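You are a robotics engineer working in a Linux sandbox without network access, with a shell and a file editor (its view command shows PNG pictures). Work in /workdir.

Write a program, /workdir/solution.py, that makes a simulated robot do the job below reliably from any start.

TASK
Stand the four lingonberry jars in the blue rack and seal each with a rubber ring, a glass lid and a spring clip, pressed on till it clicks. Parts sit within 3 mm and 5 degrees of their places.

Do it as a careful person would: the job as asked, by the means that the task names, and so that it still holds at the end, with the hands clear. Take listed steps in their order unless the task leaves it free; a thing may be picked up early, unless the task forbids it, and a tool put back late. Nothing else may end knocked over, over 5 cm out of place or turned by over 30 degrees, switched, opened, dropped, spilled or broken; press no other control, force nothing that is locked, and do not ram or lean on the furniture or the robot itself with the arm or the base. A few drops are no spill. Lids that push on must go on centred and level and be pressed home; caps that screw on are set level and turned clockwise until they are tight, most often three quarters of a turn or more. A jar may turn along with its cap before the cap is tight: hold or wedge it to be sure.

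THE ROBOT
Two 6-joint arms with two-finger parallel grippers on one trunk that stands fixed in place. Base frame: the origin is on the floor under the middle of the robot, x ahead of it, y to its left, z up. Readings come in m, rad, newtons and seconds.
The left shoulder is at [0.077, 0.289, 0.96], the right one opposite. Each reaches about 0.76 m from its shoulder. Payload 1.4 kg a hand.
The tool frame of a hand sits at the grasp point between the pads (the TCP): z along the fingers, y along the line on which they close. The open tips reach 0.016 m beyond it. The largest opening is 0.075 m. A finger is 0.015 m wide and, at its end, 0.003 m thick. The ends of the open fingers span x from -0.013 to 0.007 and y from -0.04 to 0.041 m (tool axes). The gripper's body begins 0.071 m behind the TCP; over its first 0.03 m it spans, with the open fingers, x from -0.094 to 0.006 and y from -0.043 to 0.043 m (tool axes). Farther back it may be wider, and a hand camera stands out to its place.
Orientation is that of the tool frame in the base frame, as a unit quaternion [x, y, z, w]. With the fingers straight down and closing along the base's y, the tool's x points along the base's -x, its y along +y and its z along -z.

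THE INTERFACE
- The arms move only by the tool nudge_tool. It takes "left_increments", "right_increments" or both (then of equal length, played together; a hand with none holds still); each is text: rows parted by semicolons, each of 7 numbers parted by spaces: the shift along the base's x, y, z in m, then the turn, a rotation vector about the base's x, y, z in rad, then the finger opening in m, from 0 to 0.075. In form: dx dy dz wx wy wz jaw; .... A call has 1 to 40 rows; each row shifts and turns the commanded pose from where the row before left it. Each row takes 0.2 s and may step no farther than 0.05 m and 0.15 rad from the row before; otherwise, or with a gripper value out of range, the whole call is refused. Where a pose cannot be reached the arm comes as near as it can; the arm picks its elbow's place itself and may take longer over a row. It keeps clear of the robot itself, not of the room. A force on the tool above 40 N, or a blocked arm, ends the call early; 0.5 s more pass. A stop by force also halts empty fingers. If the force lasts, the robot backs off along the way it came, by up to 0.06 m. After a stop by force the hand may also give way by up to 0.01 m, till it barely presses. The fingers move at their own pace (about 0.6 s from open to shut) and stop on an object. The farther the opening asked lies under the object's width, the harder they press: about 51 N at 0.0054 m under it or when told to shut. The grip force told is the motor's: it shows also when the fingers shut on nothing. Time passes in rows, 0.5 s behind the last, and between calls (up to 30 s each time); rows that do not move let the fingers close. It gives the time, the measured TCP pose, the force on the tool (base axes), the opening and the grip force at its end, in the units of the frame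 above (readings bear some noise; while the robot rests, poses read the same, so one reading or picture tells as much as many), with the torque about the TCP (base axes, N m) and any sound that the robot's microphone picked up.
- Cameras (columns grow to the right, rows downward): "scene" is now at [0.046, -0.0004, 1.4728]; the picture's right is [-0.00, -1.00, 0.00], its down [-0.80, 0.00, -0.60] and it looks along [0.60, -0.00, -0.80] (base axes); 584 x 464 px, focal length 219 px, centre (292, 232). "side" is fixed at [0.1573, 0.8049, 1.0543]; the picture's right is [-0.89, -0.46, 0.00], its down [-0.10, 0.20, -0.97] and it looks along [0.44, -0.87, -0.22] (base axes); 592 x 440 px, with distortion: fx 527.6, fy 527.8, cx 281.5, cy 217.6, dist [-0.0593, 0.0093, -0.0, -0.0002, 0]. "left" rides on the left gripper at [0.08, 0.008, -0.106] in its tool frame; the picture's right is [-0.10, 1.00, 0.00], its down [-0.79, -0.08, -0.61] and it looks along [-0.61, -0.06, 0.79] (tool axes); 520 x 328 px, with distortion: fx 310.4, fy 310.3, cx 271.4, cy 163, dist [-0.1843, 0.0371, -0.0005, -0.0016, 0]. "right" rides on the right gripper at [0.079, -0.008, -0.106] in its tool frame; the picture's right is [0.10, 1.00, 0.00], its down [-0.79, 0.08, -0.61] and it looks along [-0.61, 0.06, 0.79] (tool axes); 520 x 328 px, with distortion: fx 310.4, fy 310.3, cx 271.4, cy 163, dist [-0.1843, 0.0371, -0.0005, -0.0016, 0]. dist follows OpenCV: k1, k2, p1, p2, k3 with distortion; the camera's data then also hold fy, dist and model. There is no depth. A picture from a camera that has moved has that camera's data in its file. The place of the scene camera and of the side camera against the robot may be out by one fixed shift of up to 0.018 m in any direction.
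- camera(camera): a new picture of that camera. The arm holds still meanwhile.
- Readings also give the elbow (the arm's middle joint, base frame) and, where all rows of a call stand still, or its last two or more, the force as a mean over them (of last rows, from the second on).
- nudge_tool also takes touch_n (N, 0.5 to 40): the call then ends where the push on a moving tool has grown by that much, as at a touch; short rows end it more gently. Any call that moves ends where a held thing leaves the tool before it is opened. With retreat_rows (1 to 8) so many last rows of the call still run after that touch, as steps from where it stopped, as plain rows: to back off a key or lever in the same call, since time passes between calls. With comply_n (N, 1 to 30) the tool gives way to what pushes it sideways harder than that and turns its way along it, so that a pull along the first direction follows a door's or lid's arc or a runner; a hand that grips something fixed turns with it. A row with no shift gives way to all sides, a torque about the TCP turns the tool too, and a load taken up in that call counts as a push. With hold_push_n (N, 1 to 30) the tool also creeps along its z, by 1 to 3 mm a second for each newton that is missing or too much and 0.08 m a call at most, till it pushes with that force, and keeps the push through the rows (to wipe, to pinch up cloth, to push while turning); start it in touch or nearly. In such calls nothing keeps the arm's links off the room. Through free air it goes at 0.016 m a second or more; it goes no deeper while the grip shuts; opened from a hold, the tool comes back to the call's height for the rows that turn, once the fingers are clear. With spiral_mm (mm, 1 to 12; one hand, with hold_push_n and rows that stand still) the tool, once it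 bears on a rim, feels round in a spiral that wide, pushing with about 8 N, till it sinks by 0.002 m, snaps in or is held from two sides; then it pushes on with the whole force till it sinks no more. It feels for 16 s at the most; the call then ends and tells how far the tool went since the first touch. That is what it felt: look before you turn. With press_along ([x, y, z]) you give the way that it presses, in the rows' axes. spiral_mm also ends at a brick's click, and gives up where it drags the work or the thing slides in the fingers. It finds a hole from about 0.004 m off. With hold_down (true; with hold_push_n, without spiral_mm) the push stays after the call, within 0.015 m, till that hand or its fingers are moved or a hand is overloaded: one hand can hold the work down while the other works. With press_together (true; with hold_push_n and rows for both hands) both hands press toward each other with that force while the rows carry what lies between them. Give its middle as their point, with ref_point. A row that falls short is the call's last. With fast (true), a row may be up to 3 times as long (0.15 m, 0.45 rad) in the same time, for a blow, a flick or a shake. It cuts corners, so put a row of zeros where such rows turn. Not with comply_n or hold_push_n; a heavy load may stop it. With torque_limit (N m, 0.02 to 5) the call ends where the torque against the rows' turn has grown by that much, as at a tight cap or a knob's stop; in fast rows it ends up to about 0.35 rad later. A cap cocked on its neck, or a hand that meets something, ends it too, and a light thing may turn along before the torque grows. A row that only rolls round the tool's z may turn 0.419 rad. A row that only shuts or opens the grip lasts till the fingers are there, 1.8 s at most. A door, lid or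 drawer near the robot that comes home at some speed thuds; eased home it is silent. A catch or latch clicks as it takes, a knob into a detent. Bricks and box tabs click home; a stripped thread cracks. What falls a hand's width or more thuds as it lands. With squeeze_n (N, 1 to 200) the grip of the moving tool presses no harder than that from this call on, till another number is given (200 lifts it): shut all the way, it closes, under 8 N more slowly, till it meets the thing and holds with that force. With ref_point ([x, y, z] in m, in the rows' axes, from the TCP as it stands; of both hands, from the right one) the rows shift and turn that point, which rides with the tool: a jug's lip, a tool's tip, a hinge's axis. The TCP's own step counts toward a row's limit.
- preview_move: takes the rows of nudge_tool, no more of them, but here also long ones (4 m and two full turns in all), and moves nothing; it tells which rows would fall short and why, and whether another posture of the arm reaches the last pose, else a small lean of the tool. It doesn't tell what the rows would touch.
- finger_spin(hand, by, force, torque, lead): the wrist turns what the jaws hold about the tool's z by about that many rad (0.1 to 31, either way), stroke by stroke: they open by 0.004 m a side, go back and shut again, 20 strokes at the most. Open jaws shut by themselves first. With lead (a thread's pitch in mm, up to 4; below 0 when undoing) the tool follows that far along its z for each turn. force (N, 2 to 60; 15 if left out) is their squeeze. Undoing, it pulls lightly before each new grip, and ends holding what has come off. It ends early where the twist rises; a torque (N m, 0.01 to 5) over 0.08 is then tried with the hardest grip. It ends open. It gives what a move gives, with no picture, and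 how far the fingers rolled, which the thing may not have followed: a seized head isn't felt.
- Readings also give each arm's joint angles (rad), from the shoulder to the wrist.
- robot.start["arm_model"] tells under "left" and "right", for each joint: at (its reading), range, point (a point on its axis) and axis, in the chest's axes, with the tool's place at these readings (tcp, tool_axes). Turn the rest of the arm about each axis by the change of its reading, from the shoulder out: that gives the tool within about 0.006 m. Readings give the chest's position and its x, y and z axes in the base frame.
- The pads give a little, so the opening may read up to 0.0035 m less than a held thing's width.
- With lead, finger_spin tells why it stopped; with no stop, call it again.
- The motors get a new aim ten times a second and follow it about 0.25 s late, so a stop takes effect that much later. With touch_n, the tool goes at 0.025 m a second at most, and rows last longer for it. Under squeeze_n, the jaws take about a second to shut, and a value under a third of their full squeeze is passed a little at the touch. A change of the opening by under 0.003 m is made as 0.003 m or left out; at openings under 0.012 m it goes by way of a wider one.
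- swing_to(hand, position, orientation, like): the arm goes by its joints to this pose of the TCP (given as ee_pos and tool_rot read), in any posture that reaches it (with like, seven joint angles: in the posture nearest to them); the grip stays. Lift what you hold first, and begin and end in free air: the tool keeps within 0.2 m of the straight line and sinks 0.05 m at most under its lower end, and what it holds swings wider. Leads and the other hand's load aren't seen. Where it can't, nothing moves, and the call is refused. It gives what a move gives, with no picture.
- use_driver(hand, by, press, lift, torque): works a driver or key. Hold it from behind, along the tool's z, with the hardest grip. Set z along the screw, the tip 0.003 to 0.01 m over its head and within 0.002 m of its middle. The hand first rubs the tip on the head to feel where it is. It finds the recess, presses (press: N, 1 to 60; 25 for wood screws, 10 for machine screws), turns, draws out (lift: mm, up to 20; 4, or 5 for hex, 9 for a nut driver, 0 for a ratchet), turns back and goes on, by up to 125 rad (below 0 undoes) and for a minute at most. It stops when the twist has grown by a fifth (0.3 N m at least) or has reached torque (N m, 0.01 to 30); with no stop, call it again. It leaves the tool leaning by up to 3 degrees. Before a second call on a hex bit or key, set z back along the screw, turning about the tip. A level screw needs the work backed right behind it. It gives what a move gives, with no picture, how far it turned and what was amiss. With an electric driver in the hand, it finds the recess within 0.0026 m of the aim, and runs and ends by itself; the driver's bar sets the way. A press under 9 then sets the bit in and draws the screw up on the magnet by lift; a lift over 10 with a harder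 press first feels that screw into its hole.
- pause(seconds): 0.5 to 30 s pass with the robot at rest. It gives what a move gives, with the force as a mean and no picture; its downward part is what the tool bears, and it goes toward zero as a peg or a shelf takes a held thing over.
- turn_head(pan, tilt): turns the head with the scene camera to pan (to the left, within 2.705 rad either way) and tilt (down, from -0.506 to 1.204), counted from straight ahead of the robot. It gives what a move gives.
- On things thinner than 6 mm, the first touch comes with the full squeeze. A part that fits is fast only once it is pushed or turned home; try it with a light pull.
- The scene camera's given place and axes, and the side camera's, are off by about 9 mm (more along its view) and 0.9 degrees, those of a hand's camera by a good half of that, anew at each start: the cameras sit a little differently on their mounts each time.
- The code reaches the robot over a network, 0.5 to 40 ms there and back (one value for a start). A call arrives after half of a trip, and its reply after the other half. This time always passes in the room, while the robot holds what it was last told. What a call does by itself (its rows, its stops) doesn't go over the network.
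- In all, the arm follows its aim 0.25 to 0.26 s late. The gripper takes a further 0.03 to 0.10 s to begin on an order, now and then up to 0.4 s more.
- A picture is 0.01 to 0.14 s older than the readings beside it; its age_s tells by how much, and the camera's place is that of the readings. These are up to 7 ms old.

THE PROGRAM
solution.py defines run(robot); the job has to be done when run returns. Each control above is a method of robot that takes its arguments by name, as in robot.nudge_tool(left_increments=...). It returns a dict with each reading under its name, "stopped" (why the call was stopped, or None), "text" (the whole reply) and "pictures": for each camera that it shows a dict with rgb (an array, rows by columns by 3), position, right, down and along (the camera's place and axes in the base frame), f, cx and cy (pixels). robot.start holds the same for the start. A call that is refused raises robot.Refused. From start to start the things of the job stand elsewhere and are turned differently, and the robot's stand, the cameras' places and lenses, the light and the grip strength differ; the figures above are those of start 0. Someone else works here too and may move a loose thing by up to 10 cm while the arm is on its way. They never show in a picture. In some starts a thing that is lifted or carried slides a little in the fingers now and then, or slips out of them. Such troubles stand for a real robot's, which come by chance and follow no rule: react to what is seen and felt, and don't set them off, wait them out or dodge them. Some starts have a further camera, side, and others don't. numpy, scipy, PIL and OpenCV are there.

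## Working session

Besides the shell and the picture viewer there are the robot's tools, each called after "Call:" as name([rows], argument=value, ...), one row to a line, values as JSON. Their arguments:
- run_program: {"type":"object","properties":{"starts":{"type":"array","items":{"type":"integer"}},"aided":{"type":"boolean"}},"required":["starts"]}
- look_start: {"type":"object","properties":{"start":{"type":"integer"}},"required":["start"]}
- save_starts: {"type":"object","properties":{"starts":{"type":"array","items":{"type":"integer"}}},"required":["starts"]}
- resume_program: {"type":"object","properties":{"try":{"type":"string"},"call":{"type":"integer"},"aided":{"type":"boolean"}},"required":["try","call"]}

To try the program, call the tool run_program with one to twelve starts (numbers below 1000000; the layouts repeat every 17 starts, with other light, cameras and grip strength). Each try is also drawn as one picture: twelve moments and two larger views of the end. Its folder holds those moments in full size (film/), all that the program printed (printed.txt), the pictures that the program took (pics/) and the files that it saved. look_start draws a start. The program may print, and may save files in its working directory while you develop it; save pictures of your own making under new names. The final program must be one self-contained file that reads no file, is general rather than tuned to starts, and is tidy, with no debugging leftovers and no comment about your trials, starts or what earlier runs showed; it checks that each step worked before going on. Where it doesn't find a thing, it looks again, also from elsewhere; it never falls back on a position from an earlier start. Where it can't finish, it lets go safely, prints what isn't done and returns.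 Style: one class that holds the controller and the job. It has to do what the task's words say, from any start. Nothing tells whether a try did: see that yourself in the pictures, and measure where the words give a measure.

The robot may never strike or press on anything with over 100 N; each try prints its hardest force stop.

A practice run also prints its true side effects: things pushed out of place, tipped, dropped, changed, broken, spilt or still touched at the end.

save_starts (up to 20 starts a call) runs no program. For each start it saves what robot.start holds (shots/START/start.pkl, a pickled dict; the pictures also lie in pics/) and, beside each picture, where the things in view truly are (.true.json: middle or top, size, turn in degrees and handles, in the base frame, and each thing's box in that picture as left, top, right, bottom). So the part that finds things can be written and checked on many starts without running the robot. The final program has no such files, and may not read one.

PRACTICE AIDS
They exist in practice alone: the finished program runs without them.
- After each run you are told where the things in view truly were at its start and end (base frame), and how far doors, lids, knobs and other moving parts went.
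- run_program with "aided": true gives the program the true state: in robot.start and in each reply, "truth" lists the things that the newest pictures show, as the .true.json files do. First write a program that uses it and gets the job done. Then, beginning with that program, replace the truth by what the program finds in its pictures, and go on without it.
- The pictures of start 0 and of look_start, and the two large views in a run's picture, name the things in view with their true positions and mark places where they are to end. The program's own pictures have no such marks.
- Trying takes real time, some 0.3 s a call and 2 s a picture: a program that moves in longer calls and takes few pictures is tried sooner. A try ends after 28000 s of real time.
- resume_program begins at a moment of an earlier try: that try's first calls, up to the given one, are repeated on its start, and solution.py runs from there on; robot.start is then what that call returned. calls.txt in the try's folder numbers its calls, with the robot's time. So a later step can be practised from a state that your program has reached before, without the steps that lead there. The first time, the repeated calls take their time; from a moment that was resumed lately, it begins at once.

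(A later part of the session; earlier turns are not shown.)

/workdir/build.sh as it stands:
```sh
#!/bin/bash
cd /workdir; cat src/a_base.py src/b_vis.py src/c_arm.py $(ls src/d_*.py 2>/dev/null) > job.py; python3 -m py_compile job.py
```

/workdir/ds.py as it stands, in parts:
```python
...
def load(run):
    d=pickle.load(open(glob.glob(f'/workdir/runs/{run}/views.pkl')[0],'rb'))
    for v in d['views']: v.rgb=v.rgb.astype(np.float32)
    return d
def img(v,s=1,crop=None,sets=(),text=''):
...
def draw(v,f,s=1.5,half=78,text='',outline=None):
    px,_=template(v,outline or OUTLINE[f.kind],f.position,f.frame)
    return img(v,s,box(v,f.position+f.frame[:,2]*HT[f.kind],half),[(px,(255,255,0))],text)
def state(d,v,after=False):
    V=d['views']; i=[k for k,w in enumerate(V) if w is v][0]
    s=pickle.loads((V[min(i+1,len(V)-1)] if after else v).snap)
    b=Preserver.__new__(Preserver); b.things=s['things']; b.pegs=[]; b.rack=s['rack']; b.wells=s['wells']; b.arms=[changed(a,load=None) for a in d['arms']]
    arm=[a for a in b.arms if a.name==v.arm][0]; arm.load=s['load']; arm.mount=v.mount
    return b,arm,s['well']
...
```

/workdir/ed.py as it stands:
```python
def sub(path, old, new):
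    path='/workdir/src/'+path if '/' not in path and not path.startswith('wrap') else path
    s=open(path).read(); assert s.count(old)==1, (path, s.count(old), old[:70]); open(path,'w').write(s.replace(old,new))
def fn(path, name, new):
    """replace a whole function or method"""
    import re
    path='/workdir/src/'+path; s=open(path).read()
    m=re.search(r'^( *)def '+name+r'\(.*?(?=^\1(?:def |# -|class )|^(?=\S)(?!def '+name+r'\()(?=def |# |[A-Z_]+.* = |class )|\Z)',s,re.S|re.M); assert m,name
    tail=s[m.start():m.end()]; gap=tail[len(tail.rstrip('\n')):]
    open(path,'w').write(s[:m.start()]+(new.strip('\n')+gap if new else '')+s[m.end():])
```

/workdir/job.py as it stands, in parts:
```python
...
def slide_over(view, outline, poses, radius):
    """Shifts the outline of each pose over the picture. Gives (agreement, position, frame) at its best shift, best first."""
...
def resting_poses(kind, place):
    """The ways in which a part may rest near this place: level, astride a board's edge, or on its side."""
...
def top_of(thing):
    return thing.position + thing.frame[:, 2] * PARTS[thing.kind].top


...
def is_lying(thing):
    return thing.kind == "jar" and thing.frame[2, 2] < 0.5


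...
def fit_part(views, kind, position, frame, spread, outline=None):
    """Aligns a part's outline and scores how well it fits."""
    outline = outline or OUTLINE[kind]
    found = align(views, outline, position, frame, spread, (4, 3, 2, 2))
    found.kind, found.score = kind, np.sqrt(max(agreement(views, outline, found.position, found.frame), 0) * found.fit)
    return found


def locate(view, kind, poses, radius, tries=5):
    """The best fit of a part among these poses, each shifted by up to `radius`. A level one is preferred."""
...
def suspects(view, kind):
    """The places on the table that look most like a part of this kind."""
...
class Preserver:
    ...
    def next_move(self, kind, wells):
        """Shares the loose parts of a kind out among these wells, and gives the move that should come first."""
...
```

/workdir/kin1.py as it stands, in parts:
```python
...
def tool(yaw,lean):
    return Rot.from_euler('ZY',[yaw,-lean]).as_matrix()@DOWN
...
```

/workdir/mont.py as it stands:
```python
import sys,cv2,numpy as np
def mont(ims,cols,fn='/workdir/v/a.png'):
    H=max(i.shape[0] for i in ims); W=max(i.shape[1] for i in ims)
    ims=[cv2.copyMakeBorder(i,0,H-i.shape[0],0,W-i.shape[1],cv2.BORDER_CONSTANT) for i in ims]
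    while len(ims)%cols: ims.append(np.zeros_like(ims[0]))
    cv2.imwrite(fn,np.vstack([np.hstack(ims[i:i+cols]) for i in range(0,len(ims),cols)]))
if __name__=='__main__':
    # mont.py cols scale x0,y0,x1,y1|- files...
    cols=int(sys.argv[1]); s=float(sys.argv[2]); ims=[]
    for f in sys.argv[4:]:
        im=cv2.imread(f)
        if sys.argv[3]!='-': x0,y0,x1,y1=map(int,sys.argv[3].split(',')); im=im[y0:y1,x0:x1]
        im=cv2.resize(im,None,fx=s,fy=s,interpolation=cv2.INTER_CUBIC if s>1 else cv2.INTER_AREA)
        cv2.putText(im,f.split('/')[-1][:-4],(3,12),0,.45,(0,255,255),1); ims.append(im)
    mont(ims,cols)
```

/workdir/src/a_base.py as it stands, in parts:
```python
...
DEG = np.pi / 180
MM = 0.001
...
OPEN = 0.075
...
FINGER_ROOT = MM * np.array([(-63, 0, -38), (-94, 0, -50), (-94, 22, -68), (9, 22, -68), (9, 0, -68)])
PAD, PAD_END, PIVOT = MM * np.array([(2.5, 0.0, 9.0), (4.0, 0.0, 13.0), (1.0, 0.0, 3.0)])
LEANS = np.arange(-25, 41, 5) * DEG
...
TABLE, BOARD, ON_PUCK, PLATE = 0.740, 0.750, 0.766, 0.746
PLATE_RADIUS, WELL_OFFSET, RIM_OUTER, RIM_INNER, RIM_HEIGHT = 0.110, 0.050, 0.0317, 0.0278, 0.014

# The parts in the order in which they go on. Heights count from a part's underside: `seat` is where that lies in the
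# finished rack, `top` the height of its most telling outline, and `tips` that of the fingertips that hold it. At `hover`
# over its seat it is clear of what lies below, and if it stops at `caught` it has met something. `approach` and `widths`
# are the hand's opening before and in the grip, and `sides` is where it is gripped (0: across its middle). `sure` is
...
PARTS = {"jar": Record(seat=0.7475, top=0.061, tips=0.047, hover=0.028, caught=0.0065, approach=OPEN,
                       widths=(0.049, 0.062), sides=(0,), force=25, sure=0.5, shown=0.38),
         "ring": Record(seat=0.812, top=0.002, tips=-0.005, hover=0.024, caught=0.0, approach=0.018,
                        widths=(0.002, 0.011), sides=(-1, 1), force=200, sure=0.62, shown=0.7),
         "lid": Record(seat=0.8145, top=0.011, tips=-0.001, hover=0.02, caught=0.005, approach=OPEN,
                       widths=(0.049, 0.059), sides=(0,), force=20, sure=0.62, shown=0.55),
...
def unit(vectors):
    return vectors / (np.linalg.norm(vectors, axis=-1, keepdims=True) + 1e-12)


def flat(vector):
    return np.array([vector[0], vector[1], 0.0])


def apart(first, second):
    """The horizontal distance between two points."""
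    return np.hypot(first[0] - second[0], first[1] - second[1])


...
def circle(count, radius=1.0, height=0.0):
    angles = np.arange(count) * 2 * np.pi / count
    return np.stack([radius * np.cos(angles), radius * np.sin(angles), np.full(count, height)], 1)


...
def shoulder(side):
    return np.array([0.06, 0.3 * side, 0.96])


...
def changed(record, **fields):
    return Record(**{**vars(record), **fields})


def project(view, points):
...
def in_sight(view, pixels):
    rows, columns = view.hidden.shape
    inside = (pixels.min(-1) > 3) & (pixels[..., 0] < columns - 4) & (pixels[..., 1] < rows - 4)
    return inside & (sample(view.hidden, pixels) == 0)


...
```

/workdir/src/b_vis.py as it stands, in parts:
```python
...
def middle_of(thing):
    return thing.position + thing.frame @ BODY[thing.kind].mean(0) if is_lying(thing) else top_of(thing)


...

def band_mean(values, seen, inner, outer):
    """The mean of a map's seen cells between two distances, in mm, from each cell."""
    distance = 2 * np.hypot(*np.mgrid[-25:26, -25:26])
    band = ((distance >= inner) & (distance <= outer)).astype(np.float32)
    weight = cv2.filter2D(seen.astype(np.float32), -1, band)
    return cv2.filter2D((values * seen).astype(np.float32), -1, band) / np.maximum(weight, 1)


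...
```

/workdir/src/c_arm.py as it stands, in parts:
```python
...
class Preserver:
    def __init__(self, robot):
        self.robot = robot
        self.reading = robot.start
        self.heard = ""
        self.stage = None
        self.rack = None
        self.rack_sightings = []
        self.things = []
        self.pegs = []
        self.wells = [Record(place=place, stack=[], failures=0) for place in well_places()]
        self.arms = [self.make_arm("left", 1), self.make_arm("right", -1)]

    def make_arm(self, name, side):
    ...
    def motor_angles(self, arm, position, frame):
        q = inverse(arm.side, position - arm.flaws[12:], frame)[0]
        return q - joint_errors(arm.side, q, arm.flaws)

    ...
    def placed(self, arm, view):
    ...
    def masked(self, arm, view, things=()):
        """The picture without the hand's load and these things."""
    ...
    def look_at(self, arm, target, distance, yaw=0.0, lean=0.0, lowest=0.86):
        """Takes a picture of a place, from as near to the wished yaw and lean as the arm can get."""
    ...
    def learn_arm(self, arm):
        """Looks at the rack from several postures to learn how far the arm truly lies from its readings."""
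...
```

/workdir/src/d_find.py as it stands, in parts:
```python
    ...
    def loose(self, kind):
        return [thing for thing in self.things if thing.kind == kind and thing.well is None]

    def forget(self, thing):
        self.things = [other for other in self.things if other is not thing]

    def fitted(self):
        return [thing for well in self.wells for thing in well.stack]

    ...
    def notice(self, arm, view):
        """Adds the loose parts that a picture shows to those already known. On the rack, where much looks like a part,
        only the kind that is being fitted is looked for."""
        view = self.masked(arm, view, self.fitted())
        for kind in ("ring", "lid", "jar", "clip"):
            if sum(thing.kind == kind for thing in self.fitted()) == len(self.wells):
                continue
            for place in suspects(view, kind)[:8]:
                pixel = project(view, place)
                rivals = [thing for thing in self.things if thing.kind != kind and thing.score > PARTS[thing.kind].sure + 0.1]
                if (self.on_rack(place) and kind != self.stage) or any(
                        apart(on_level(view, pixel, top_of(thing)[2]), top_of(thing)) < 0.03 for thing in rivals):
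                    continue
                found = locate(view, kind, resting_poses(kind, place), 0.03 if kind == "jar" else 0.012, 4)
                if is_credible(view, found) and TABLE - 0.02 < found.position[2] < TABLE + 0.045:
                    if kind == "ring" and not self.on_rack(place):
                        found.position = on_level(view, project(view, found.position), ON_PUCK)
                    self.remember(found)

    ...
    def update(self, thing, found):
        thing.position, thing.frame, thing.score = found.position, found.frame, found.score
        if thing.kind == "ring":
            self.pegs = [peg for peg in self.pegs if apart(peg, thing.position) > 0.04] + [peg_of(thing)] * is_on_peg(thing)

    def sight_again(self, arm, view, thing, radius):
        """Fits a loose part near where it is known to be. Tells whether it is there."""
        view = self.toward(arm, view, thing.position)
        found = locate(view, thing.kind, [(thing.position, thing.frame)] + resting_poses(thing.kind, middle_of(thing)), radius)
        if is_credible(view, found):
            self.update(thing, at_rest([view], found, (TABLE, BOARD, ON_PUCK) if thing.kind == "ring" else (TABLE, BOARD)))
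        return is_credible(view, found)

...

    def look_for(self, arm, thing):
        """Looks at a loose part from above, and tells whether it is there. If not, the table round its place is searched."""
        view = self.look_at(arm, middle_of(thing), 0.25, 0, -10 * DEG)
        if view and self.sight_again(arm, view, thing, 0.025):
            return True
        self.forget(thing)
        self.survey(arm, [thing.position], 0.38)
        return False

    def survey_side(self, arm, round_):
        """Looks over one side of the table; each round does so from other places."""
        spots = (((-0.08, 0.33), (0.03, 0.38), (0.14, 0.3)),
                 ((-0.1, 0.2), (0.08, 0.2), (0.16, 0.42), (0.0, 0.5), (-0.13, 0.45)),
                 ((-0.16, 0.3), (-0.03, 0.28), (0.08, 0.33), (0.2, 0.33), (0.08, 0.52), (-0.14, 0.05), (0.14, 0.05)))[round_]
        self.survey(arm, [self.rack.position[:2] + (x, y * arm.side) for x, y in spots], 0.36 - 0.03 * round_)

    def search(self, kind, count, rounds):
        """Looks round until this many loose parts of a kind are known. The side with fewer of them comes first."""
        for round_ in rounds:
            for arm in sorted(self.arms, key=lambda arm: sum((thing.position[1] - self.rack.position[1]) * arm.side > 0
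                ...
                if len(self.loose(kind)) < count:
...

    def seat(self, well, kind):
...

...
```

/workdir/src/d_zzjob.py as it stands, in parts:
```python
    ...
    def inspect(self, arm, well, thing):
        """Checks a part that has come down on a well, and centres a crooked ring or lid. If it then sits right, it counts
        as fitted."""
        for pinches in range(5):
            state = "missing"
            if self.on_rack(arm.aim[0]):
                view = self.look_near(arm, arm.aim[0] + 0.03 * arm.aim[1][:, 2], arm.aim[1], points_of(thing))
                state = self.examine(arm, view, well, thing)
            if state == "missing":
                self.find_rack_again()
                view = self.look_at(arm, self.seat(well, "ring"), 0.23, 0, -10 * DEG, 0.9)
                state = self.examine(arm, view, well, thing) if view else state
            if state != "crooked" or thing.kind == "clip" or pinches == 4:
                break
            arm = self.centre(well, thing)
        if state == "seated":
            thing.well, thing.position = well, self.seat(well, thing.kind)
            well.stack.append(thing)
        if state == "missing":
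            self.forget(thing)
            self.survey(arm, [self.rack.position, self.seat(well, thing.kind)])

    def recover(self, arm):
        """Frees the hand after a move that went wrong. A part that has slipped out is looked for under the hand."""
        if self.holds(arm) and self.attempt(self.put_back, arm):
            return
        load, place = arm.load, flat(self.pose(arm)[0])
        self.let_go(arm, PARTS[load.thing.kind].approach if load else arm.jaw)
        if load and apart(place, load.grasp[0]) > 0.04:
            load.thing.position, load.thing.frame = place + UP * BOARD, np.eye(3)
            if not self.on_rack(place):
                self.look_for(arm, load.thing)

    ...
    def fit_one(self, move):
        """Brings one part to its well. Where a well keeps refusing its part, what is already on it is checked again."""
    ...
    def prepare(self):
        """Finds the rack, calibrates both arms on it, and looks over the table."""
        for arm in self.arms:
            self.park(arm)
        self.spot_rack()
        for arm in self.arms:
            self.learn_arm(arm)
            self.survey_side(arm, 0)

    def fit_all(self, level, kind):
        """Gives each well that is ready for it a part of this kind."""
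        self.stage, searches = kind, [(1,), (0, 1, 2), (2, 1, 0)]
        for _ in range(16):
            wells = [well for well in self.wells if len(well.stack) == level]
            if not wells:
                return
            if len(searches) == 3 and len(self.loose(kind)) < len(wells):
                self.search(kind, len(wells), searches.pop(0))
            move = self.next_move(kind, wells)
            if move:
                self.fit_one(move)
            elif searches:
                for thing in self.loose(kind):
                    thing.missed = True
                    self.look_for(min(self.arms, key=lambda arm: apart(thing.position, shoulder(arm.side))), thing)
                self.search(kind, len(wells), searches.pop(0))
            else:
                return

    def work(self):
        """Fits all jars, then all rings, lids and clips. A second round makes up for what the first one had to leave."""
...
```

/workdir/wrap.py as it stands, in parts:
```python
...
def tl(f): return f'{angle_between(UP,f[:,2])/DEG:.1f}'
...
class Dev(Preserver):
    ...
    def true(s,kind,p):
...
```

View /workdir/v/a.png

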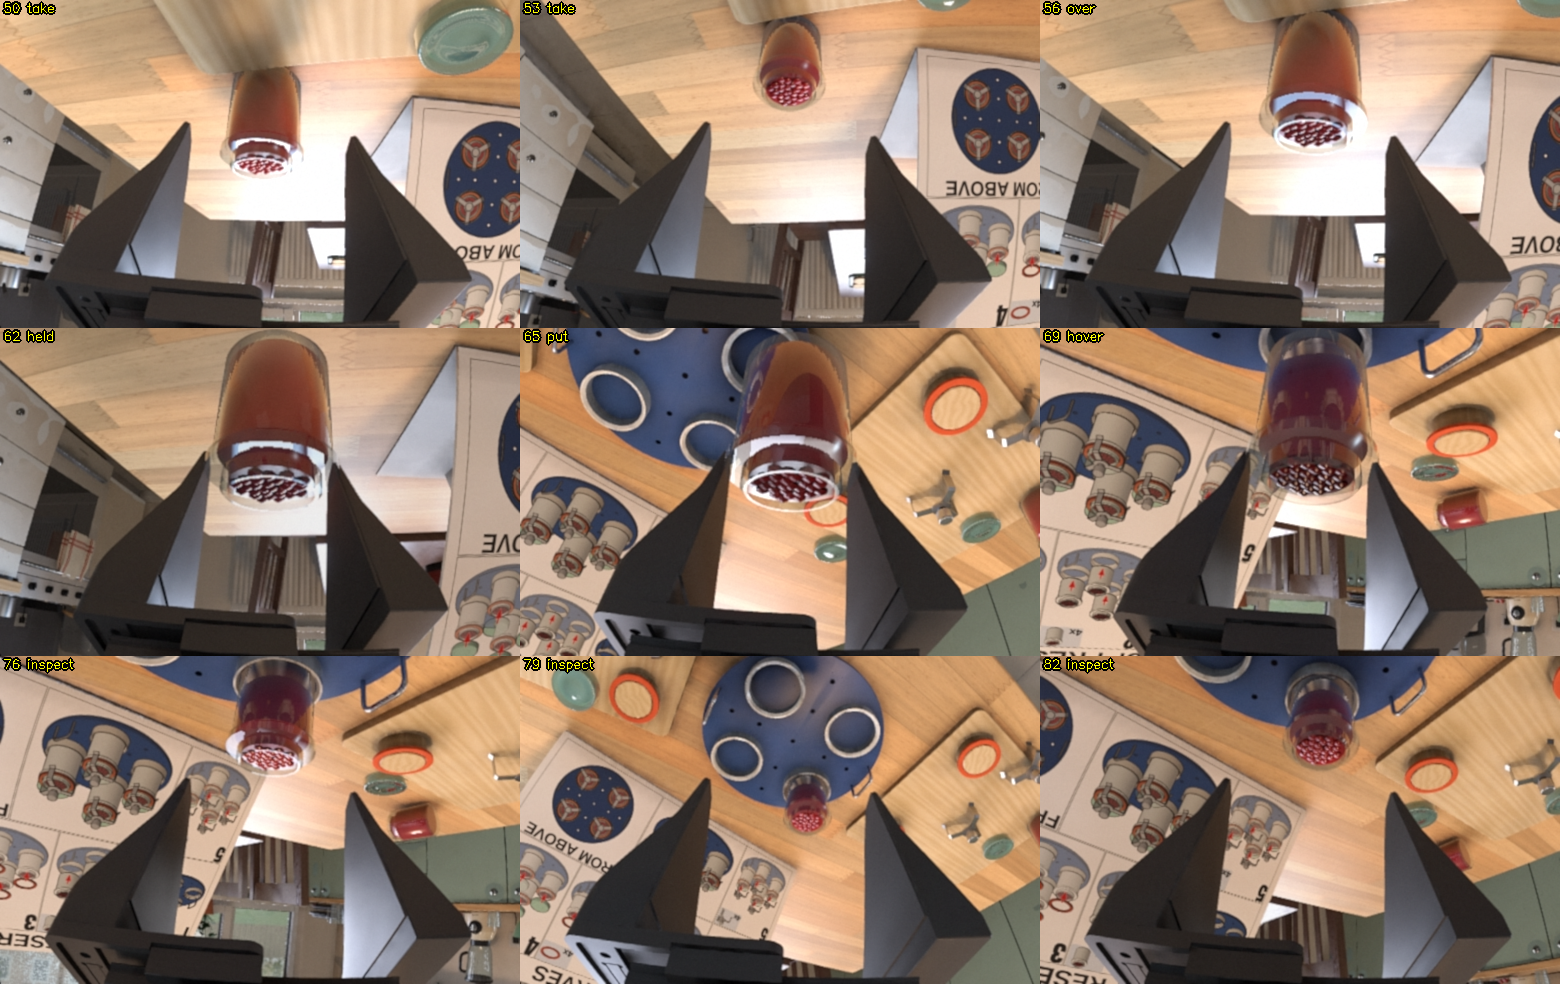

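```bash
cd /workdir && cat > t33.py <<'E'
from ds import *
ims=[]
for r in sys.argv[1:]:
    d=load(r)
    for v in d['views']:
        if v.tag=='over':
            b,arm,well=state(d,v); t=min(b.things,key=lambda t:apart(top_of(t),v.tool[0]))
            if not is_lying(t): continue
            view=v; _,position,frame=slide_over(view,OUTLINE['jar'],[(t.position,t.frame)],0.012)[0]
            f=fit_part([view],'jar',position,frame,[0.005,0.005,0.0005,0.01,0.01,0.05])
            T=min([x for x in v.truth if 'jar' in x['name']],key=lambda x:apart(x['centre'],t.position))
            c=t.position+t.frame[:,2]*.0365; c2=f.position+f.frame[:,2]*.0365
            print(r,v.call,'truth',T['centre'],'known',c.round(4),'again',c2.round(4),'axis',f.frame[:,2].round(2),f'{f.score:.2f}','tool z',v.tool[1][:,2].round(2),'tool x',v.tool[1][:,0].round(2))
            ims+=[draw(v,t,2,90,f'{r} known'),draw(v,f,2,90,'again')]
mont(ims,4)
E
python t33.py 047_start19 047_start17 047_start35 047_start21 046_start10 044_start6 044_start3; grep -h -A9 "tilt 8[0-9]\.[0-9] cost" runs/047_start{17,35,21}/out.txt runs/046_start10/out.txt | grep "load\|in err" | cut -c1-120
```

```text
047_start19 82 truth [0.384, -0.411, 0.768] known [ 0.3679 -0.4097  0.7717] again [ 0.3742 -0.4053  0.7688] axis [-0.11 -0.99  0.02] 0.72 tool z [ 0.   -0.01 -1.  ] tool x [ 0.1   0.99 -0.01]
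047_start17 147 truth [0.678, 0.33, 0.768] known [0.6894 0.3199 0.7597] again [0.6967 0.3158 0.761 ] axis [ 0.99 -0.13  0.07] 0.63 tool z [ 0.7  -0.1  -0.71] tool x [-0.7  0.1 -0.7]
047_start35 102 truth [0.353, 0.49, 0.768] known [0.3429 0.4897 0.7718] again [0.3452 0.4886 0.7692] axis [0.07 1.   0.06] 0.63 tool z [-0. -0. -1.] tool x [-0.06 -1.    0.  ]
047_start21 113 truth [0.577, 0.333, 0.768] known [0.5718 0.3377 0.7671] again [0.5726 0.3384 0.7651] axis [ 1.    0.04 -0.04] 0.59 tool z [ 0.38  0.01 -0.92] tool x [-0.92 -0.03 -0.38]
046_start10 53 truth [0.391, -0.613, 0.768] known [ 0.393  -0.6113  0.7691] again [ 0.3956 -0.6113  0.7673] axis [ 0.07 -1.    0.01] 0.83 tool z [-0. -0. -1.] tool x [-0.08  1.   -0.  ]
[149 248s]  in err (1.7 2.1 0.8)
[153 253s]  load (47.2 -6.2 53.2) d (-0.8 -6.2 91.4) pitch 38.0 roll 1.6 score 0.46/0.11 w 0.0568
[155 256s]  load (38.4 -7.1 54.3) d (-8.8 -1.0 1.1) pitch 35.3 roll 2.7 score 0.48/0.28 w 0.0568
[157 258s]  load (41.2 -8.4 55.2) d (2.8 -1.3 0.8) pitch 43.5 roll 3.2 score 0.44/0.36 w 0.0568
[160 260s]  load (41.2 -8.4 55.2) d (-0.0 0.4 -0.7) pitch 43.2 roll 3.2 score 0.40/0.44 w 0.0566
[161 260s]  load (41.2 -8.4 55.2) d (0.2 0.4 -1.3) pitch 43.8 roll 3.4 score 0.42/0.44 w 0.0566
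[164 266s]  load (41.2 -8.4 55.2) d (-1.4 -0.6 1.7) pitch 40.7 roll 4.3 score 0.47/0.43 w 0.0566
[104 173s]  in err (0.5 0.9 0.9)
[108 177s]  load (13.7 0.4 71.3) d (-49.0 0.4 62.1) pitch 10.4 roll -0.4 score 0.80/0.11 w 0.0573
[110 179s]  load (13.7 0.3 71.3) d (0.0 -0.0 -0.0) pitch 10.4 roll -0.3 score 0.81/0.81 w 0.0571
[111 179s]  load (13.7 0.4 71.3) d (-0.0 0.0 0.0) pitch 10.4 roll -0.4 score 0.80/0.80 w 0.0571
[114 186s]  load (13.7 0.4 71.3) d (-0.0 -0.0 -0.0) pitch 10.3 roll -0.3 score 0.66/0.66 w 0.0571
[118 193s]  load (13.7 0.4 71.3) d (0.0 0.0 -0.1) pitch 10.4 roll -0.4 score 0.65/0.64 w 0.0571
[114 192s]  in err (-0.2 0.2 0.2)
[118 197s]  load (39.3 -0.7 57.6) d (-17.8 -0.7 78.2) pitch 35.5 roll 1.1 score 0.57/0.05 w 0.0572
[120 199s]  load (41.6 -1.7 53.1) d (2.3 -1.0 -4.5) pitch 39.2 roll 1.9 score 0.55/0.46 w 0.0572
[122 201s]  load (41.6 -1.7 53.1) d (-0.4 -0.1 0.8) pitch 38.8 roll 2.1 score 0.52/0.53 w 0.0572
[125 203s]  load (41.8 -1.9 53.4) d (0.2 -0.2 0.3) pitch 39.9 roll 2.1 score 0.54/0.53 w 0.0570
[126 203s]  load (41.8 -1.9 53.4) d (-0.2 0.0 0.2) pitch 39.8 roll 2.1 score 0.54/0.54 w 0.0570
[129 209s]  load (40.7 -0.9 53.5) d (-1.2 1.0 0.2) pitch 37.4 roll 1.2 score 0.54/0.45 w 0.0570
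[55 87s]  in err (0.3 0.5 -1.2)
[59 92s]  load (28.5 0.2 58.4) d (-32.9 0.2 54.9) pitch 24.0 roll -0.1 score 0.61/0.06 w 0.0571
[61 93s]  load (28.6 0.2 58.3) d (0.1 -0.0 -0.0) pitch 24.1 roll -0.3 score 0.63/0.62 w 0.0571
[62 93s]  load (28.6 0.2 58.3) d (-0.1 0.0 0.0) pitch 23.9 roll -0.3 score 0.62/0.63 w 0.0571
[65 100s]  load (28.6 0.2 58.3) d (-0.2 0.2 0.3) pitch 23.6 roll -0.4 score 0.46/0.47 w 0.0571
[69 106s]  load (28.6 0.2 58.3) d (-0.2 -0.2 0.7) pitch 23.5 roll -0.0 score 0.48/0.46 w 0.0571
```

View /workdir/v/a.png

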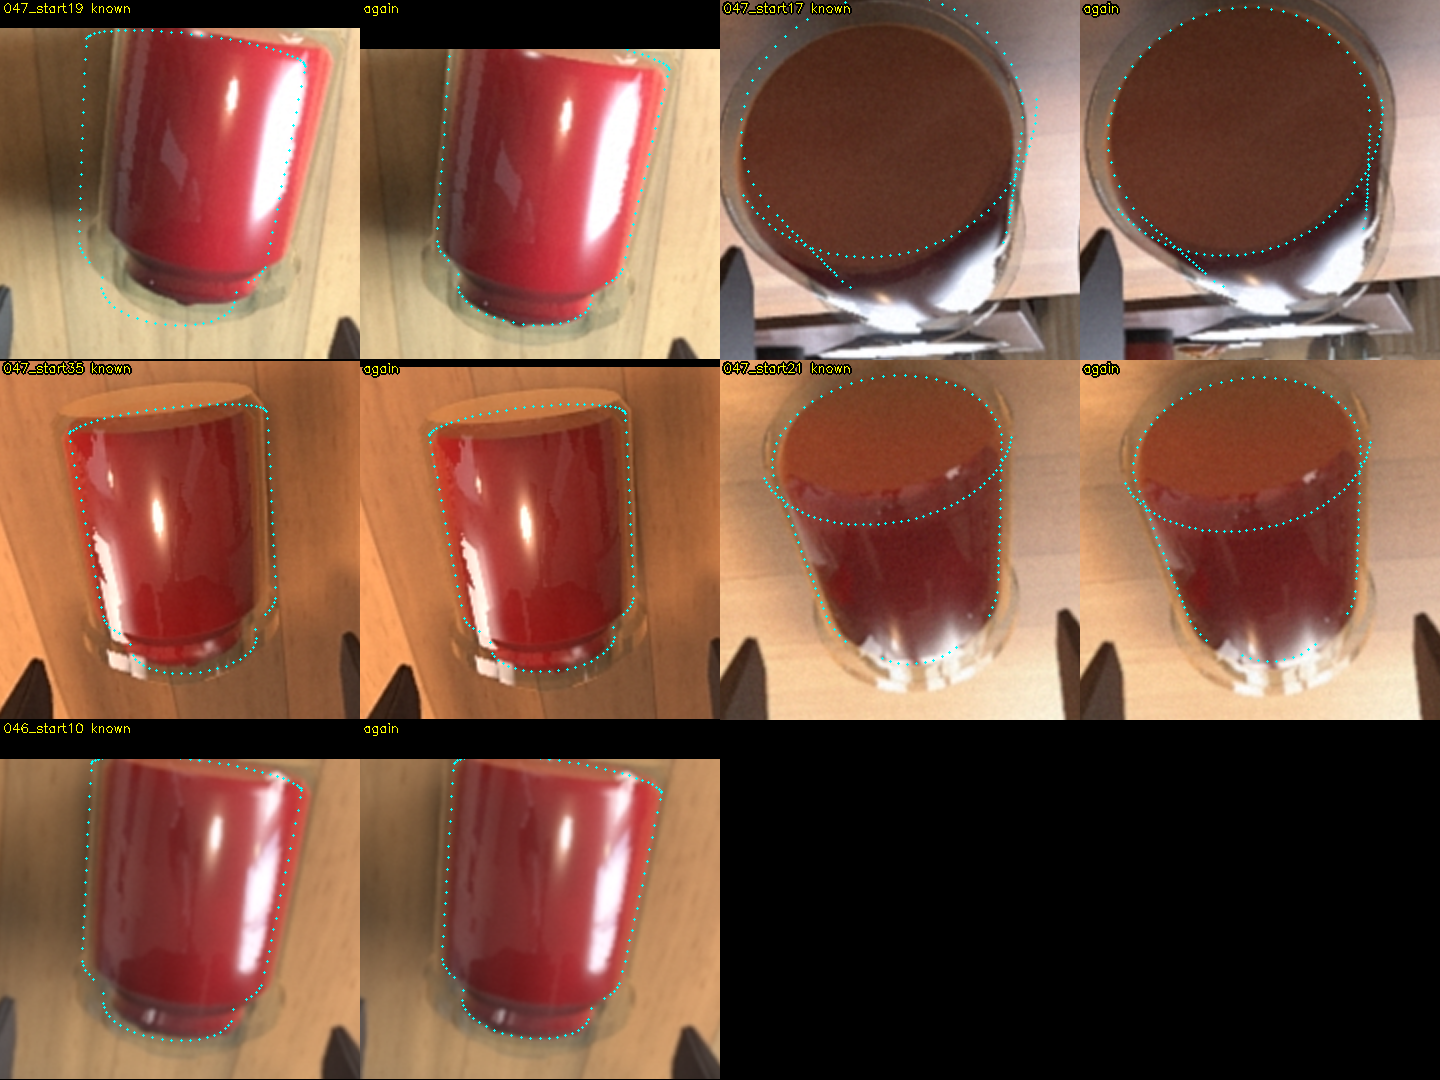

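```bash
cd /workdir && sed -n '/step 15 /,$p' runs/047_start17/out.txt | cut -c1-150 | grep -v "load\|jar (" ; cat > t34.py <<'E'
from ds import *
d=load(sys.argv[1]); kind=sys.argv[2]; p=np.array(eval(sys.argv[3])); ims=[]
for v in d['views']:
    if v.call<int(sys.argv[4]) and (v.tag in('','search')):
        b,arm,well=state(d,v)
        if v.call<50: v=b.placed([a for a in d['arms'] if a.name==v.arm][0],v)
        px=project(v,(p+UP*.02)[None])
        if in_sight(v,px)[0]:
            S=suspects(v,kind); k=[i for i,s in enumerate(S) if apart(s,p)<.025]
            f=locate(v,kind,resting_poses(kind,S[k[0]] if k else p),.012,4)
            print(v.call,v.arm,'rank',k,len(S),f'{f.score:.2f}',f.position.round(3),tl(f.frame),f'{np.linalg.norm(v.origin-p):.2f}')
            ims.append(draw(v,f,2.5,45,f'{v.call} {k} {f.score:.2f}'))
mont(ims,7)
E
```

```text
[577 933s] === step 15 clip known 1 plan 0.3s right [ 0.458 -0.262  0.749] tilt 2.5 cost 0.0 lean 10 yaw 5 side 0
[580 938s]  seen [ 0.4643 -0.2626  0.7499] tilt 0.1 score 0.76 ([0.473, -0.249, 0.772], 0)
[582 941s]  again (-0.4 0.9 0.0)
[583 945s]  in err (-0.2 -0.3 0.9)
[601 971s]   ! right ['heard: snap']
[602 972s]  press heard: snap steps 5 before (-0.5 0.4 4.2) moved (0.0 -0.9 -2.0)
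[607 978s]  EXAMINE clip seated tilt 0.9 0.60 (-4.1 0.8 -1.3) truth (0.826, 0, '(0.6 0.5)')
[607 978s] === step 16 clip known 0 plan 0.2s None
[703 1150s] === step 17 clip known 1 plan 0.3s right [ 0.326 -0.354  0.746] tilt 8.9 cost 1.5 lean 30 yaw -56 side 0
[706 1158s]  seen [ 0.3326 -0.3539  0.7432] tilt 10.8 score 0.75 ([0.471, -0.115, 0.826], 0)
[709 1163s]  again (-0.4 -0.3 0.0)
[710 1167s]  in err (0.4 0.4 -0.3)
[729 1200s]   ! right ['heard: snap']
[730 1201s]  press heard: snap steps 3 before (-0.1 1.9 6.8) moved (-4.4 -3.2 -2.4)
[735 1207s]  EXAMINE clip seated tilt 0.6 0.60 (-1.9 -4.7 0.7) truth (0.826, 0, '(4.3 -99.3)')
[736 1211s] ok Well 1: jar sealed
[736 1211s] ok Well 2: jar sealed
[736 1211s] ok Well 3: jar sealed
[736 1211s] ok Well 4: jar sealed
[736 1211s] stacks [4, 4, 4, 4]
[736 1211s] real 1664
```

```bash
cd /workdir && python t34.py 047_start17 clip "(0.3326,-0.3539,0.7432)" 704
```

```text
7 left rank [] 15 0.50 [ 0.327 -0.363  0.74 ] 4.2 0.52
16 left rank [] 7 0.62 [ 0.333 -0.359  0.743] 10.0 0.50
```

View /workdir/v/a.png

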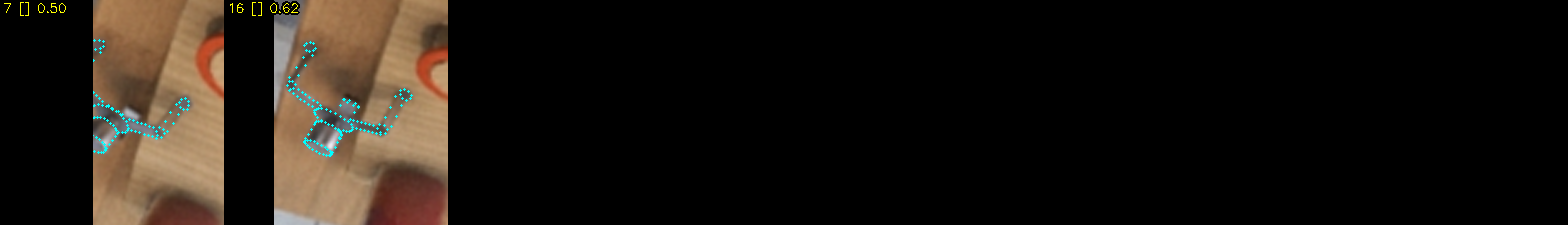

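```bash
cd /workdir && cat > t35.py <<'E'
from ds import *
d=load('047_start17'); p=np.array((0.3326,-0.3539,0.7632)); ims=[]
for v in d['views']:
    if v.arm=='right' and (36<v.call<50 or 607<v.call<=703 or 486<v.call<520):
        px=project(v,p[None]); print(v.call,v.tag,px.round(),in_sight(v,px),end=';')
        ims.append(img(v,.6,None,[(project(v,p+circle(30,.035)),(0,255,0))],str(v.call)))
mont(ims,5)
E
python t35.py
```

```text
38  [[-381. -745.]] [False];41  [[306. -10.]] [False];44  [[ 343. -142.]] [False];47  [[ 318. -585.]] [False];489 search [[ 534. -336.]] [False];492 search [[416. -42.]] [False];621 take [[312. -19.]] [False];624 take [[ 348. -149.]] [False];627 take [[ 317. -578.]] [False];647 take [[202. -11.]] [False];650 take [[ 189. -349.]] [False];653 take [[ 1974. -6005.]] [False];656 take [[ 540. -349.]] [False];659 take [[416. -43.]] [False];685 take [[297.  56.]] [ True];688 take [[ 273. -103.]] [False];691 take [[ 353. -516.]] [False];694 take [[  900. -5173.]] [False];697 take [[ 1347. -1924.]] [False];700 take [[ 62. -98.]] [False];703 take [[-2027. -6759.]] [False];
```

View /workdir/v/a.png

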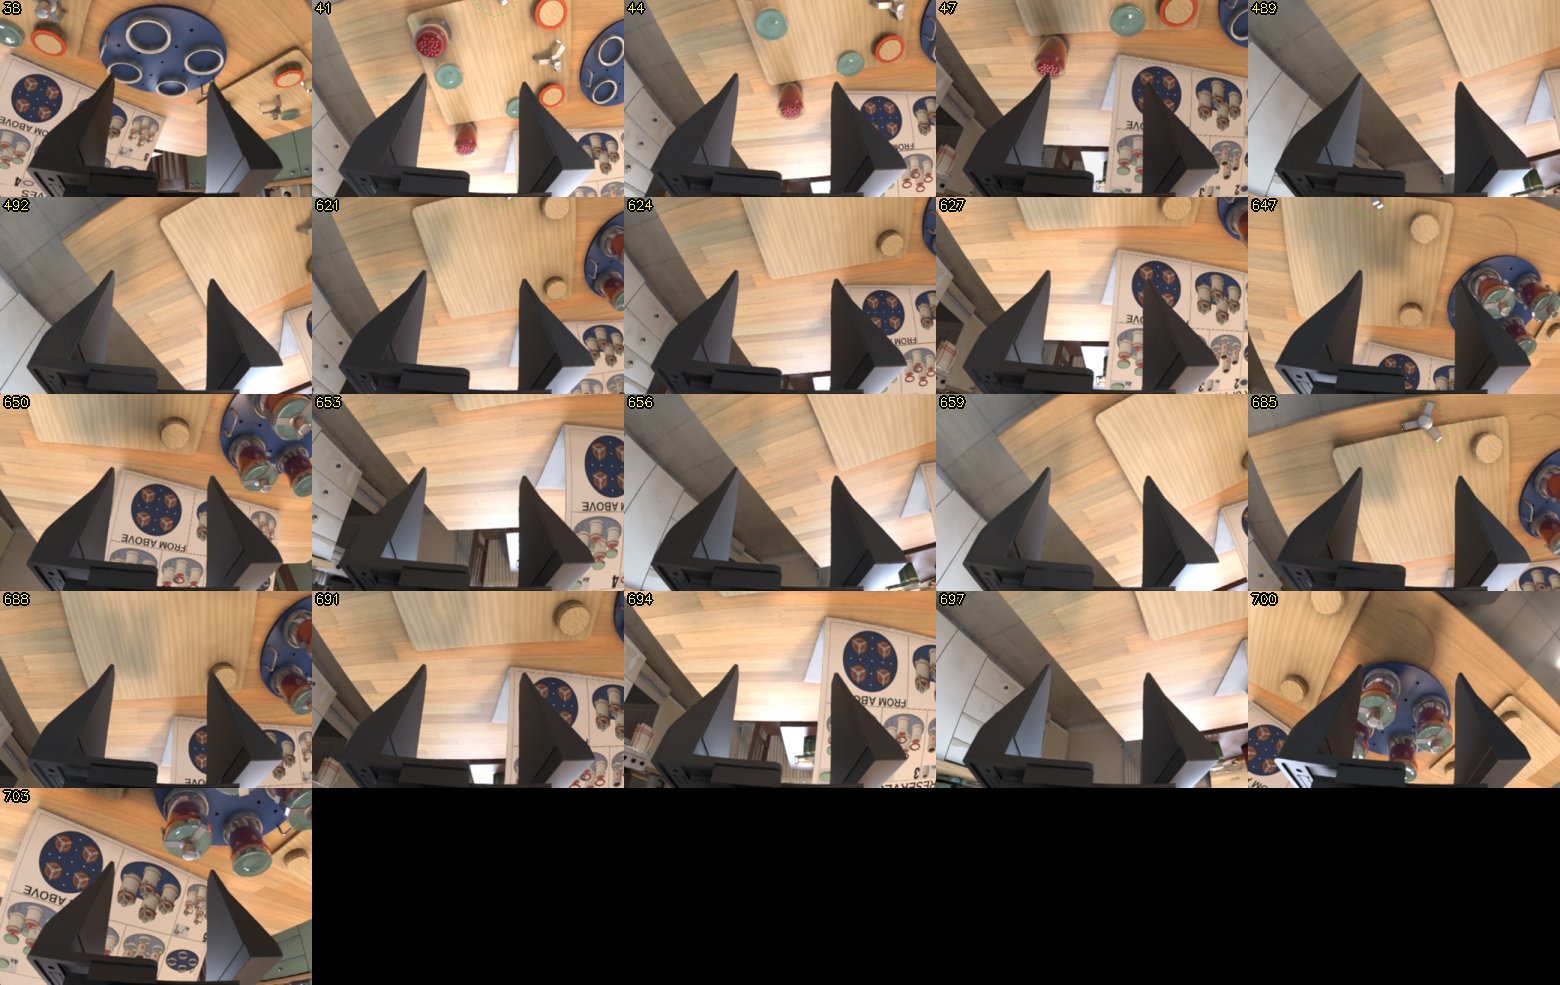

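```bash
cd /workdir && cp -r src old/src_ctx6a && python - <<'E'
from ed import *
sub('a_base.py',"PAD, PAD_END, PIVOT = MM * np.array([(2.5, 0.0, 9.0), (4.0, 0.0, 13.0), (1.0, 0.0, 3.0)])","PAD, PAD_END, PIVOT = MM * np.array([(2.5, 0.0, 9.0), (4.0, 0.0, 13.0), (0.0, 0.0, -2.0)])")
sub('a_base.py','''PLATE_RADIUS, WELL_OFFSET, RIM_OUTER, RIM_INNER, RIM_HEIGHT = 0.110, 0.050, 0.0317, 0.0278, 0.014
''','''PLATE_RADIUS, WELL_OFFSET, RIM_OUTER, RIM_INNER, RIM_HEIGHT = 0.110, 0.050, 0.0317, 0.0278, 0.014

# The table within the arms' reach, as a grid of places to be searched.
SPOTS = np.array([[(x, y, BOARD) for y in np.arange(-0.7, 0.71, 0.02)] for x in np.arange(0.2, 0.73, 0.02)])
''')
sub('c_arm.py','''        self.pegs = []
''','''        self.pegs = []
        self.unseen = np.zeros(SPOTS.shape[:2])
        self.surveys = 0
''')
fn('d_find.py','survey','''    def expect(self, place, reach):
        """Marks the table round a place as worth searching."""
        self.unseen += np.exp(-(np.linalg.norm((SPOTS - place)[..., :2], axis=2) / reach) ** 2)

    def lose(self, thing):
        """Gives up a part's known place, and looks for it round there."""
        self.forget(thing)
        self.expect(middle_of(thing), 0.11)
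        self.search([thing.kind], 3)

    def survey(self):
        """Looks at that part of the table where an unknown part is most likely to lie, each time from another side."""
        likely = cv2.GaussianBlur(self.unseen, (0, 0), 3, borderType=cv2.BORDER_CONSTANT)
        spot = SPOTS.reshape(-1, 3)[likely.argmax()]
        arm = min(self.arms, key=lambda arm: apart(spot, shoulder(arm.side)) + bool(arm.load))
        self.surveys += 1
        self.unseen[np.linalg.norm(SPOTS - spot, axis=2) < 0.08] *= 0.7
        target = spot - 0.03 * unit(flat(spot - shoulder(arm.side)))
        view = self.look_at(arm, target, 0.36, (0, 15, -15)[self.surveys % 3] * DEG, -15 * DEG, 0.9)
        if view:
            self.notice(arm, view)
''')
fn('d_find.py','look_for','''    def look_for(self, arm, thing):
        """Looks at a loose part from above, and tells whether it is there. If not, the table round its place is searched."""
        view = self.look_at(arm, middle_of(thing), 0.25, 0, -10 * DEG)
        if view and self.sight_again(arm, view, thing, 0.025):
            return True
        self.lose(thing)
        return False
''')
fn('d_find.py','survey_side','')
fn('d_find.py','search','''    def search(self, kinds, looks):
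        """Looks round until there is a part of these kinds for each well, or this many pictures are taken."""
        for _ in range(looks):
            if any(sum(thing.kind == kind for thing in self.things) < len(self.wells) for kind in kinds):
                self.survey()
''')
sub('d_find.py','''        view = self.masked(arm, view, self.fitted())
        for kind in ("ring", "lid", "jar", "clip"):''','''        view = self.masked(arm, view, self.fitted())
        self.unseen[well_shown(view)] *= 0.2
        for kind in ("ring", "lid", "jar", "clip"):''')
s=open('src/b_vis.py').read()
s=s.replace('''def band_mean(''','''def well_shown(view):
    """Which places of the table a picture shows from above, near enough, and with room for a part round them."""
    offsets = SPOTS - view.origin
    whole = np.all([in_sight(view, project(view, SPOTS + shift)) for shift in circle(6, 0.03, 0.015)], 0)
    return whole & (unit(offsets)[..., 2] < -0.6) & (unit(offsets) @ view.axes[:, 2] > 0.65) & (np.linalg.norm(offsets, axis=2) < 0.52)


def band_mean(''')
open('src/b_vis.py','w').write(s)
sub('d_zzjob.py','''            self.forget(thing)
            self.survey(arm, [self.rack.position, self.seat(well, thing.kind)])
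''','''            thing.position, thing.frame = self.seat(well, thing.kind), np.eye(3)
            self.lose(thing)
''')
sub('d_zzjob.py','''            self.learn_arm(arm)
            self.survey_side(arm, 0)
''','''            self.learn_arm(arm)
            self.expect(self.rack.position + Y * 0.33 * arm.side, 0.24)
        self.search(PARTS, 10)
''')
fn('d_zzjob.py','fit_all','''    def fit_all(self, level, kind):
        """Gives each well that is ready for it a part of this kind."""
        self.stage, searches = kind, 2
        for _ in range(16):
            wells = [well for well in self.wells if len(well.stack) == level]
            if not wells:
                return
            self.search([kind], 4 * (len(wells) == len(self.wells)))
            move = self.next_move(kind, wells)
            if move:
                self.fit_one(move)
            elif searches:
                searches -= 1
                for thing in self.loose(kind):
                    thing.missed = True
                    self.look_for(min(self.arms, key=lambda arm: apart(thing.position, shoulder(arm.side))), thing)
                self.expect(self.rack.position, 0.5)
                self.search([kind], 16)
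            else:
                return
''')
E
./build.sh; cat > t36.py <<'E'
# geometric coverage of the survey on all layouts
from ds import *
import json,glob
class G(Preserver):
    def travel(s,arm,p,f): arm.aim=(p,f); return True
    def grip(s,*a): pass
    def make_way(s,a): pass
    def picture(s,arm): return s.placed(arm,changed(arm.blank,joints=s.motor_angles(arm,*arm.aim),opening=OPEN))
    def notice(s,arm,view):
        s.unseen[well_shown(view)]*=.2; w=well_shown(view); s.cov+=w
        s.log.append([bool(w.ravel()[np.argmin(np.linalg.norm((SPOTS-p)[...,:2],axis=2))]) for p in s.P]); s.names+=arm.name[0]
for k in range(17):
    T=json.load(open(glob.glob(f'shots/{k}/pics/*scene.true.json')[0])); T=T if isinstance(T,list) else T['things']
    b=G.__new__(G); b.__dict__.update(pickle.load(open('runs/047_start17/ck/47.pkl','rb'))); b.things=[]; b.pegs=[]; b.surveys=0; b.unseen=np.zeros(SPOTS.shape[:2]); b.cov=0; b.log=[]; b.names=''
    b.rack.position=np.array([t['centre'] for t in T if 'rack' in t['name']][0]); b.P=[np.array(t['centre']) for t in T if 'rack' not in t['name']]
    for a in b.arms: b.expect(b.rack.position+Y*.33*a.side,.24)
    for i in range(14): b.survey()
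    L=np.cumsum(b.log,0); print(k,b.rack.position[:2],b.names,'unseen after n looks',[(L[i]==0).sum().item() for i in range(len(L))],'<2 at 10:',(L[min(9,len(L)-1)]<2).sum())
    if k in(0,8):
        for r in b.cov[::-2]: print('   ',''.join(str(min(c,9)) if c else '.' for c in r[::-1]))
E
python t36.py
```

```text
0 [ 0.513 -0.068] lrrlrlrrlrlllr unseen after n looks [11, 6, 5, 4, 4, 3, 2, 2, 0, 0, 0, 0, 0, 0] <2 at 10: 6
    ......1111122211111.232222.....1111111111...11.111133322322111111......
    .......11111221111223333321212111112221111111111111332223222222212221..
    .11.....111122222232222332222222111221111233122211122124433333332211111
    2222111.211112222334233222222222122112222233322221333343434433333222111
    12222223222113333345545333112222222211322233332221333356655434433222211
    11222223333223222244544444221212222222122222222111224556655433212221111
    .1121111222222333235533334333222122231221222222211223334444322111.12222
    ..1..11111111122222333333322322222333322232222211.133334333322222122211
    .11111.1111211122112212222122111221112211123222211222222222222233333323
    ...11111211111.11112222233221123322211111123332223211121111112223334322
    ....1111133321222122222333332223322222222223333322222222212211113333222
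    .....111133333333333333333322223222221122223322222222222222222222221222
    ......111233211111111111111........11111111...............1111122211111
    ........1111111111111111111...........11.............................1.
1 [ 0.395 -0.014] rlrlrllrrlrllr unseen after n looks [12, 8, 6, 5, 3, 0, 0, 0, 0, 0, 0, 0, 0, 0] <2 at 10: 2
2 [0.43  0.096] lrlrlrrrllrlrl unseen after n looks [9, 3, 1, 0, 0, 0, 0, 0, 0, 0, 0, 0, 0, 0] <2 at 10: 4
3 [0.401 0.039] lrrlrlrllrrrll unseen after n looks [11, 7, 6, 4, 3, 2, 2, 1, 1, 1, 0, 0, 0, 0] <2 at 10: 5
4 [ 0.392 -0.046] lrlrrlrllrrrrl unseen after n looks [11, 6, 4, 3, 2, 0, 0, 0, 0, 0, 0, 0, 0, 0] <2 at 10: 4
5 [ 0.268 -0.004] lrlrrrlllrl unseen after n looks [10, 6, 4, 1, 1, 1, 1, 0, 0, 0, 0] <2 at 10: 4
6 [ 0.425 -0.11 ] rllrrllrrrlrlr unseen after n looks [11, 7, 5, 3, 3, 1, 1, 0, 0, 0, 0, 0, 0, 0] <2 at 10: 5
7 [0.443 0.04 ] lrlrrlrlrlrlrl unseen after n looks [12, 8, 4, 2, 2, 2, 1, 0, 0, 0, 0, 0, 0, 0] <2 at 10: 5
8 [ 0.389 -0.016] rlrlrllrrlrrl unseen after n looks [11, 8, 6, 4, 3, 2, 0, 0, 0, 0, 0, 0, 0] <2 at 10: 2
    .......1111111.....1111111.....................1111111......1111.......
    ........11122221..111111111.........1222221....1111111..1112222111.....
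    .......12222222211111111111111.....22222222111211111222.2222222211.....
    .........11222233212222232113332....1222223222332223332232222221.......
    .......1..1111122322333333323322211..12222222223323333232222221..1.....
    ......1111.1111222332244333433222211.111221112234322232322111...1111...
    ......11111.1112224443334555554311....1111112233433344322211..111111111
    11111.111111.1222234544443433332211.23222222444343344442221212111222222
    11111133332221222234444333332222112233333223332112233332222333332332222
    ..111223333332211113444432112233222222222343322213222222232233334332222
    ....2222222222222122333222222233322222222233333332122223332223221122211
    ....1122111111111112333111122222222211122221222333222122222221111111...
    .........111111111112111222222233322211122111111222111112221111111.....
    ..............1111121111111112221122211.111111111112111111111111.......
9 [ 0.476 -0.114] rlrllrlrrllrlr unseen after n looks [11, 8, 6, 4, 3, 3, 1, 1, 0, 0, 0, 0, 0, 0] <2 at 10: 4
10 [ 0.501 -0.092] rllrrllrrrrlrl unseen after n looks [12, 8, 5, 2, 2, 1, 1, 0, 0, 0, 0, 0, 0, 0] <2 at 10: 6
11 [ 0.406 -0.072] rllrlrlrlrrlrr unseen after n looks [10, 7, 5, 4, 2, 1, 0, 0, 0, 0, 0, 0, 0, 0] <2 at 10: 5
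12 [ 0.407 -0.065] lrrlrlrllrrrll unseen after n looks [12, 8, 7, 5, 4, 2, 2, 2, 2, 2, 2, 1, 1, 1] <2 at 10: 5
13 [ 0.445 -0.052] rllrrlrllrrrll unseen after n looks [12, 7, 5, 2, 1, 0, 0, 0, 0, 0, 0, 0, 0, 0] <2 at 10: 3
14 [ 0.479 -0.063] lrlrrlrllrllrr unseen after n looks [11, 6, 3, 3, 3, 2, 2, 2, 2, 1, 1, 1, 1, 1] <2 at 10: 5
15 [0.504 0.046] rlrlrlllrrlllr unseen after n looks [13, 11, 7, 6, 5, 3, 1, 0, 0, 0, 0, 0, 0, 0] <2 at 10: 4
16 [ 0.428 -0.056] rlrlrllrrllrrl unseen after n looks [12, 8, 6, 4, 3, 2, 1, 0, 0, 0, 0, 0, 0, 0] <2 at 10: 4
```

```bash
cd /workdir && sed -i 's/    if k in(0,8):/    print("    late:",[(b.P[i][:2].round(2).tolist(),int((L[:,i]==0).sum())) for i in range(len(b.P)) if L[6,i]==0])\n    if 0:/' t36.py && sed -i 's/; print(k,b.rack.position.*$/; print(k,len(L),end=" ")/' t36.py && python t36.py
```

```text
0 14     late: [([0.39, 0.35], 8), ([0.39, 0.13], 8)]
1 14     late: []
2 14     late: []
3 14     late: [([0.46, 0.24], 7), ([0.27, -0.15], 10)]
4 14     late: []
5 11     late: [([0.45, 0.28], 7)]
6 14     late: [([0.28, -0.62], 7)]
7 14     late: [([0.67, 0.45], 7)]
8 13     late: []
9 14     late: [([0.64, -0.51], 8)]
10 14     late: [([0.39, -0.61], 7)]
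11 14     late: []
12 14     late: [([0.28, 0.37], 14), ([0.26, -0.43], 11)]
13 14     late: []
14 14     late: [([0.37, -0.39], 9), ([0.4, -0.27], 14)]
15 14     late: [([0.37, 0.48], 7)]
16 14     late: [([0.62, -0.43], 7)]
```

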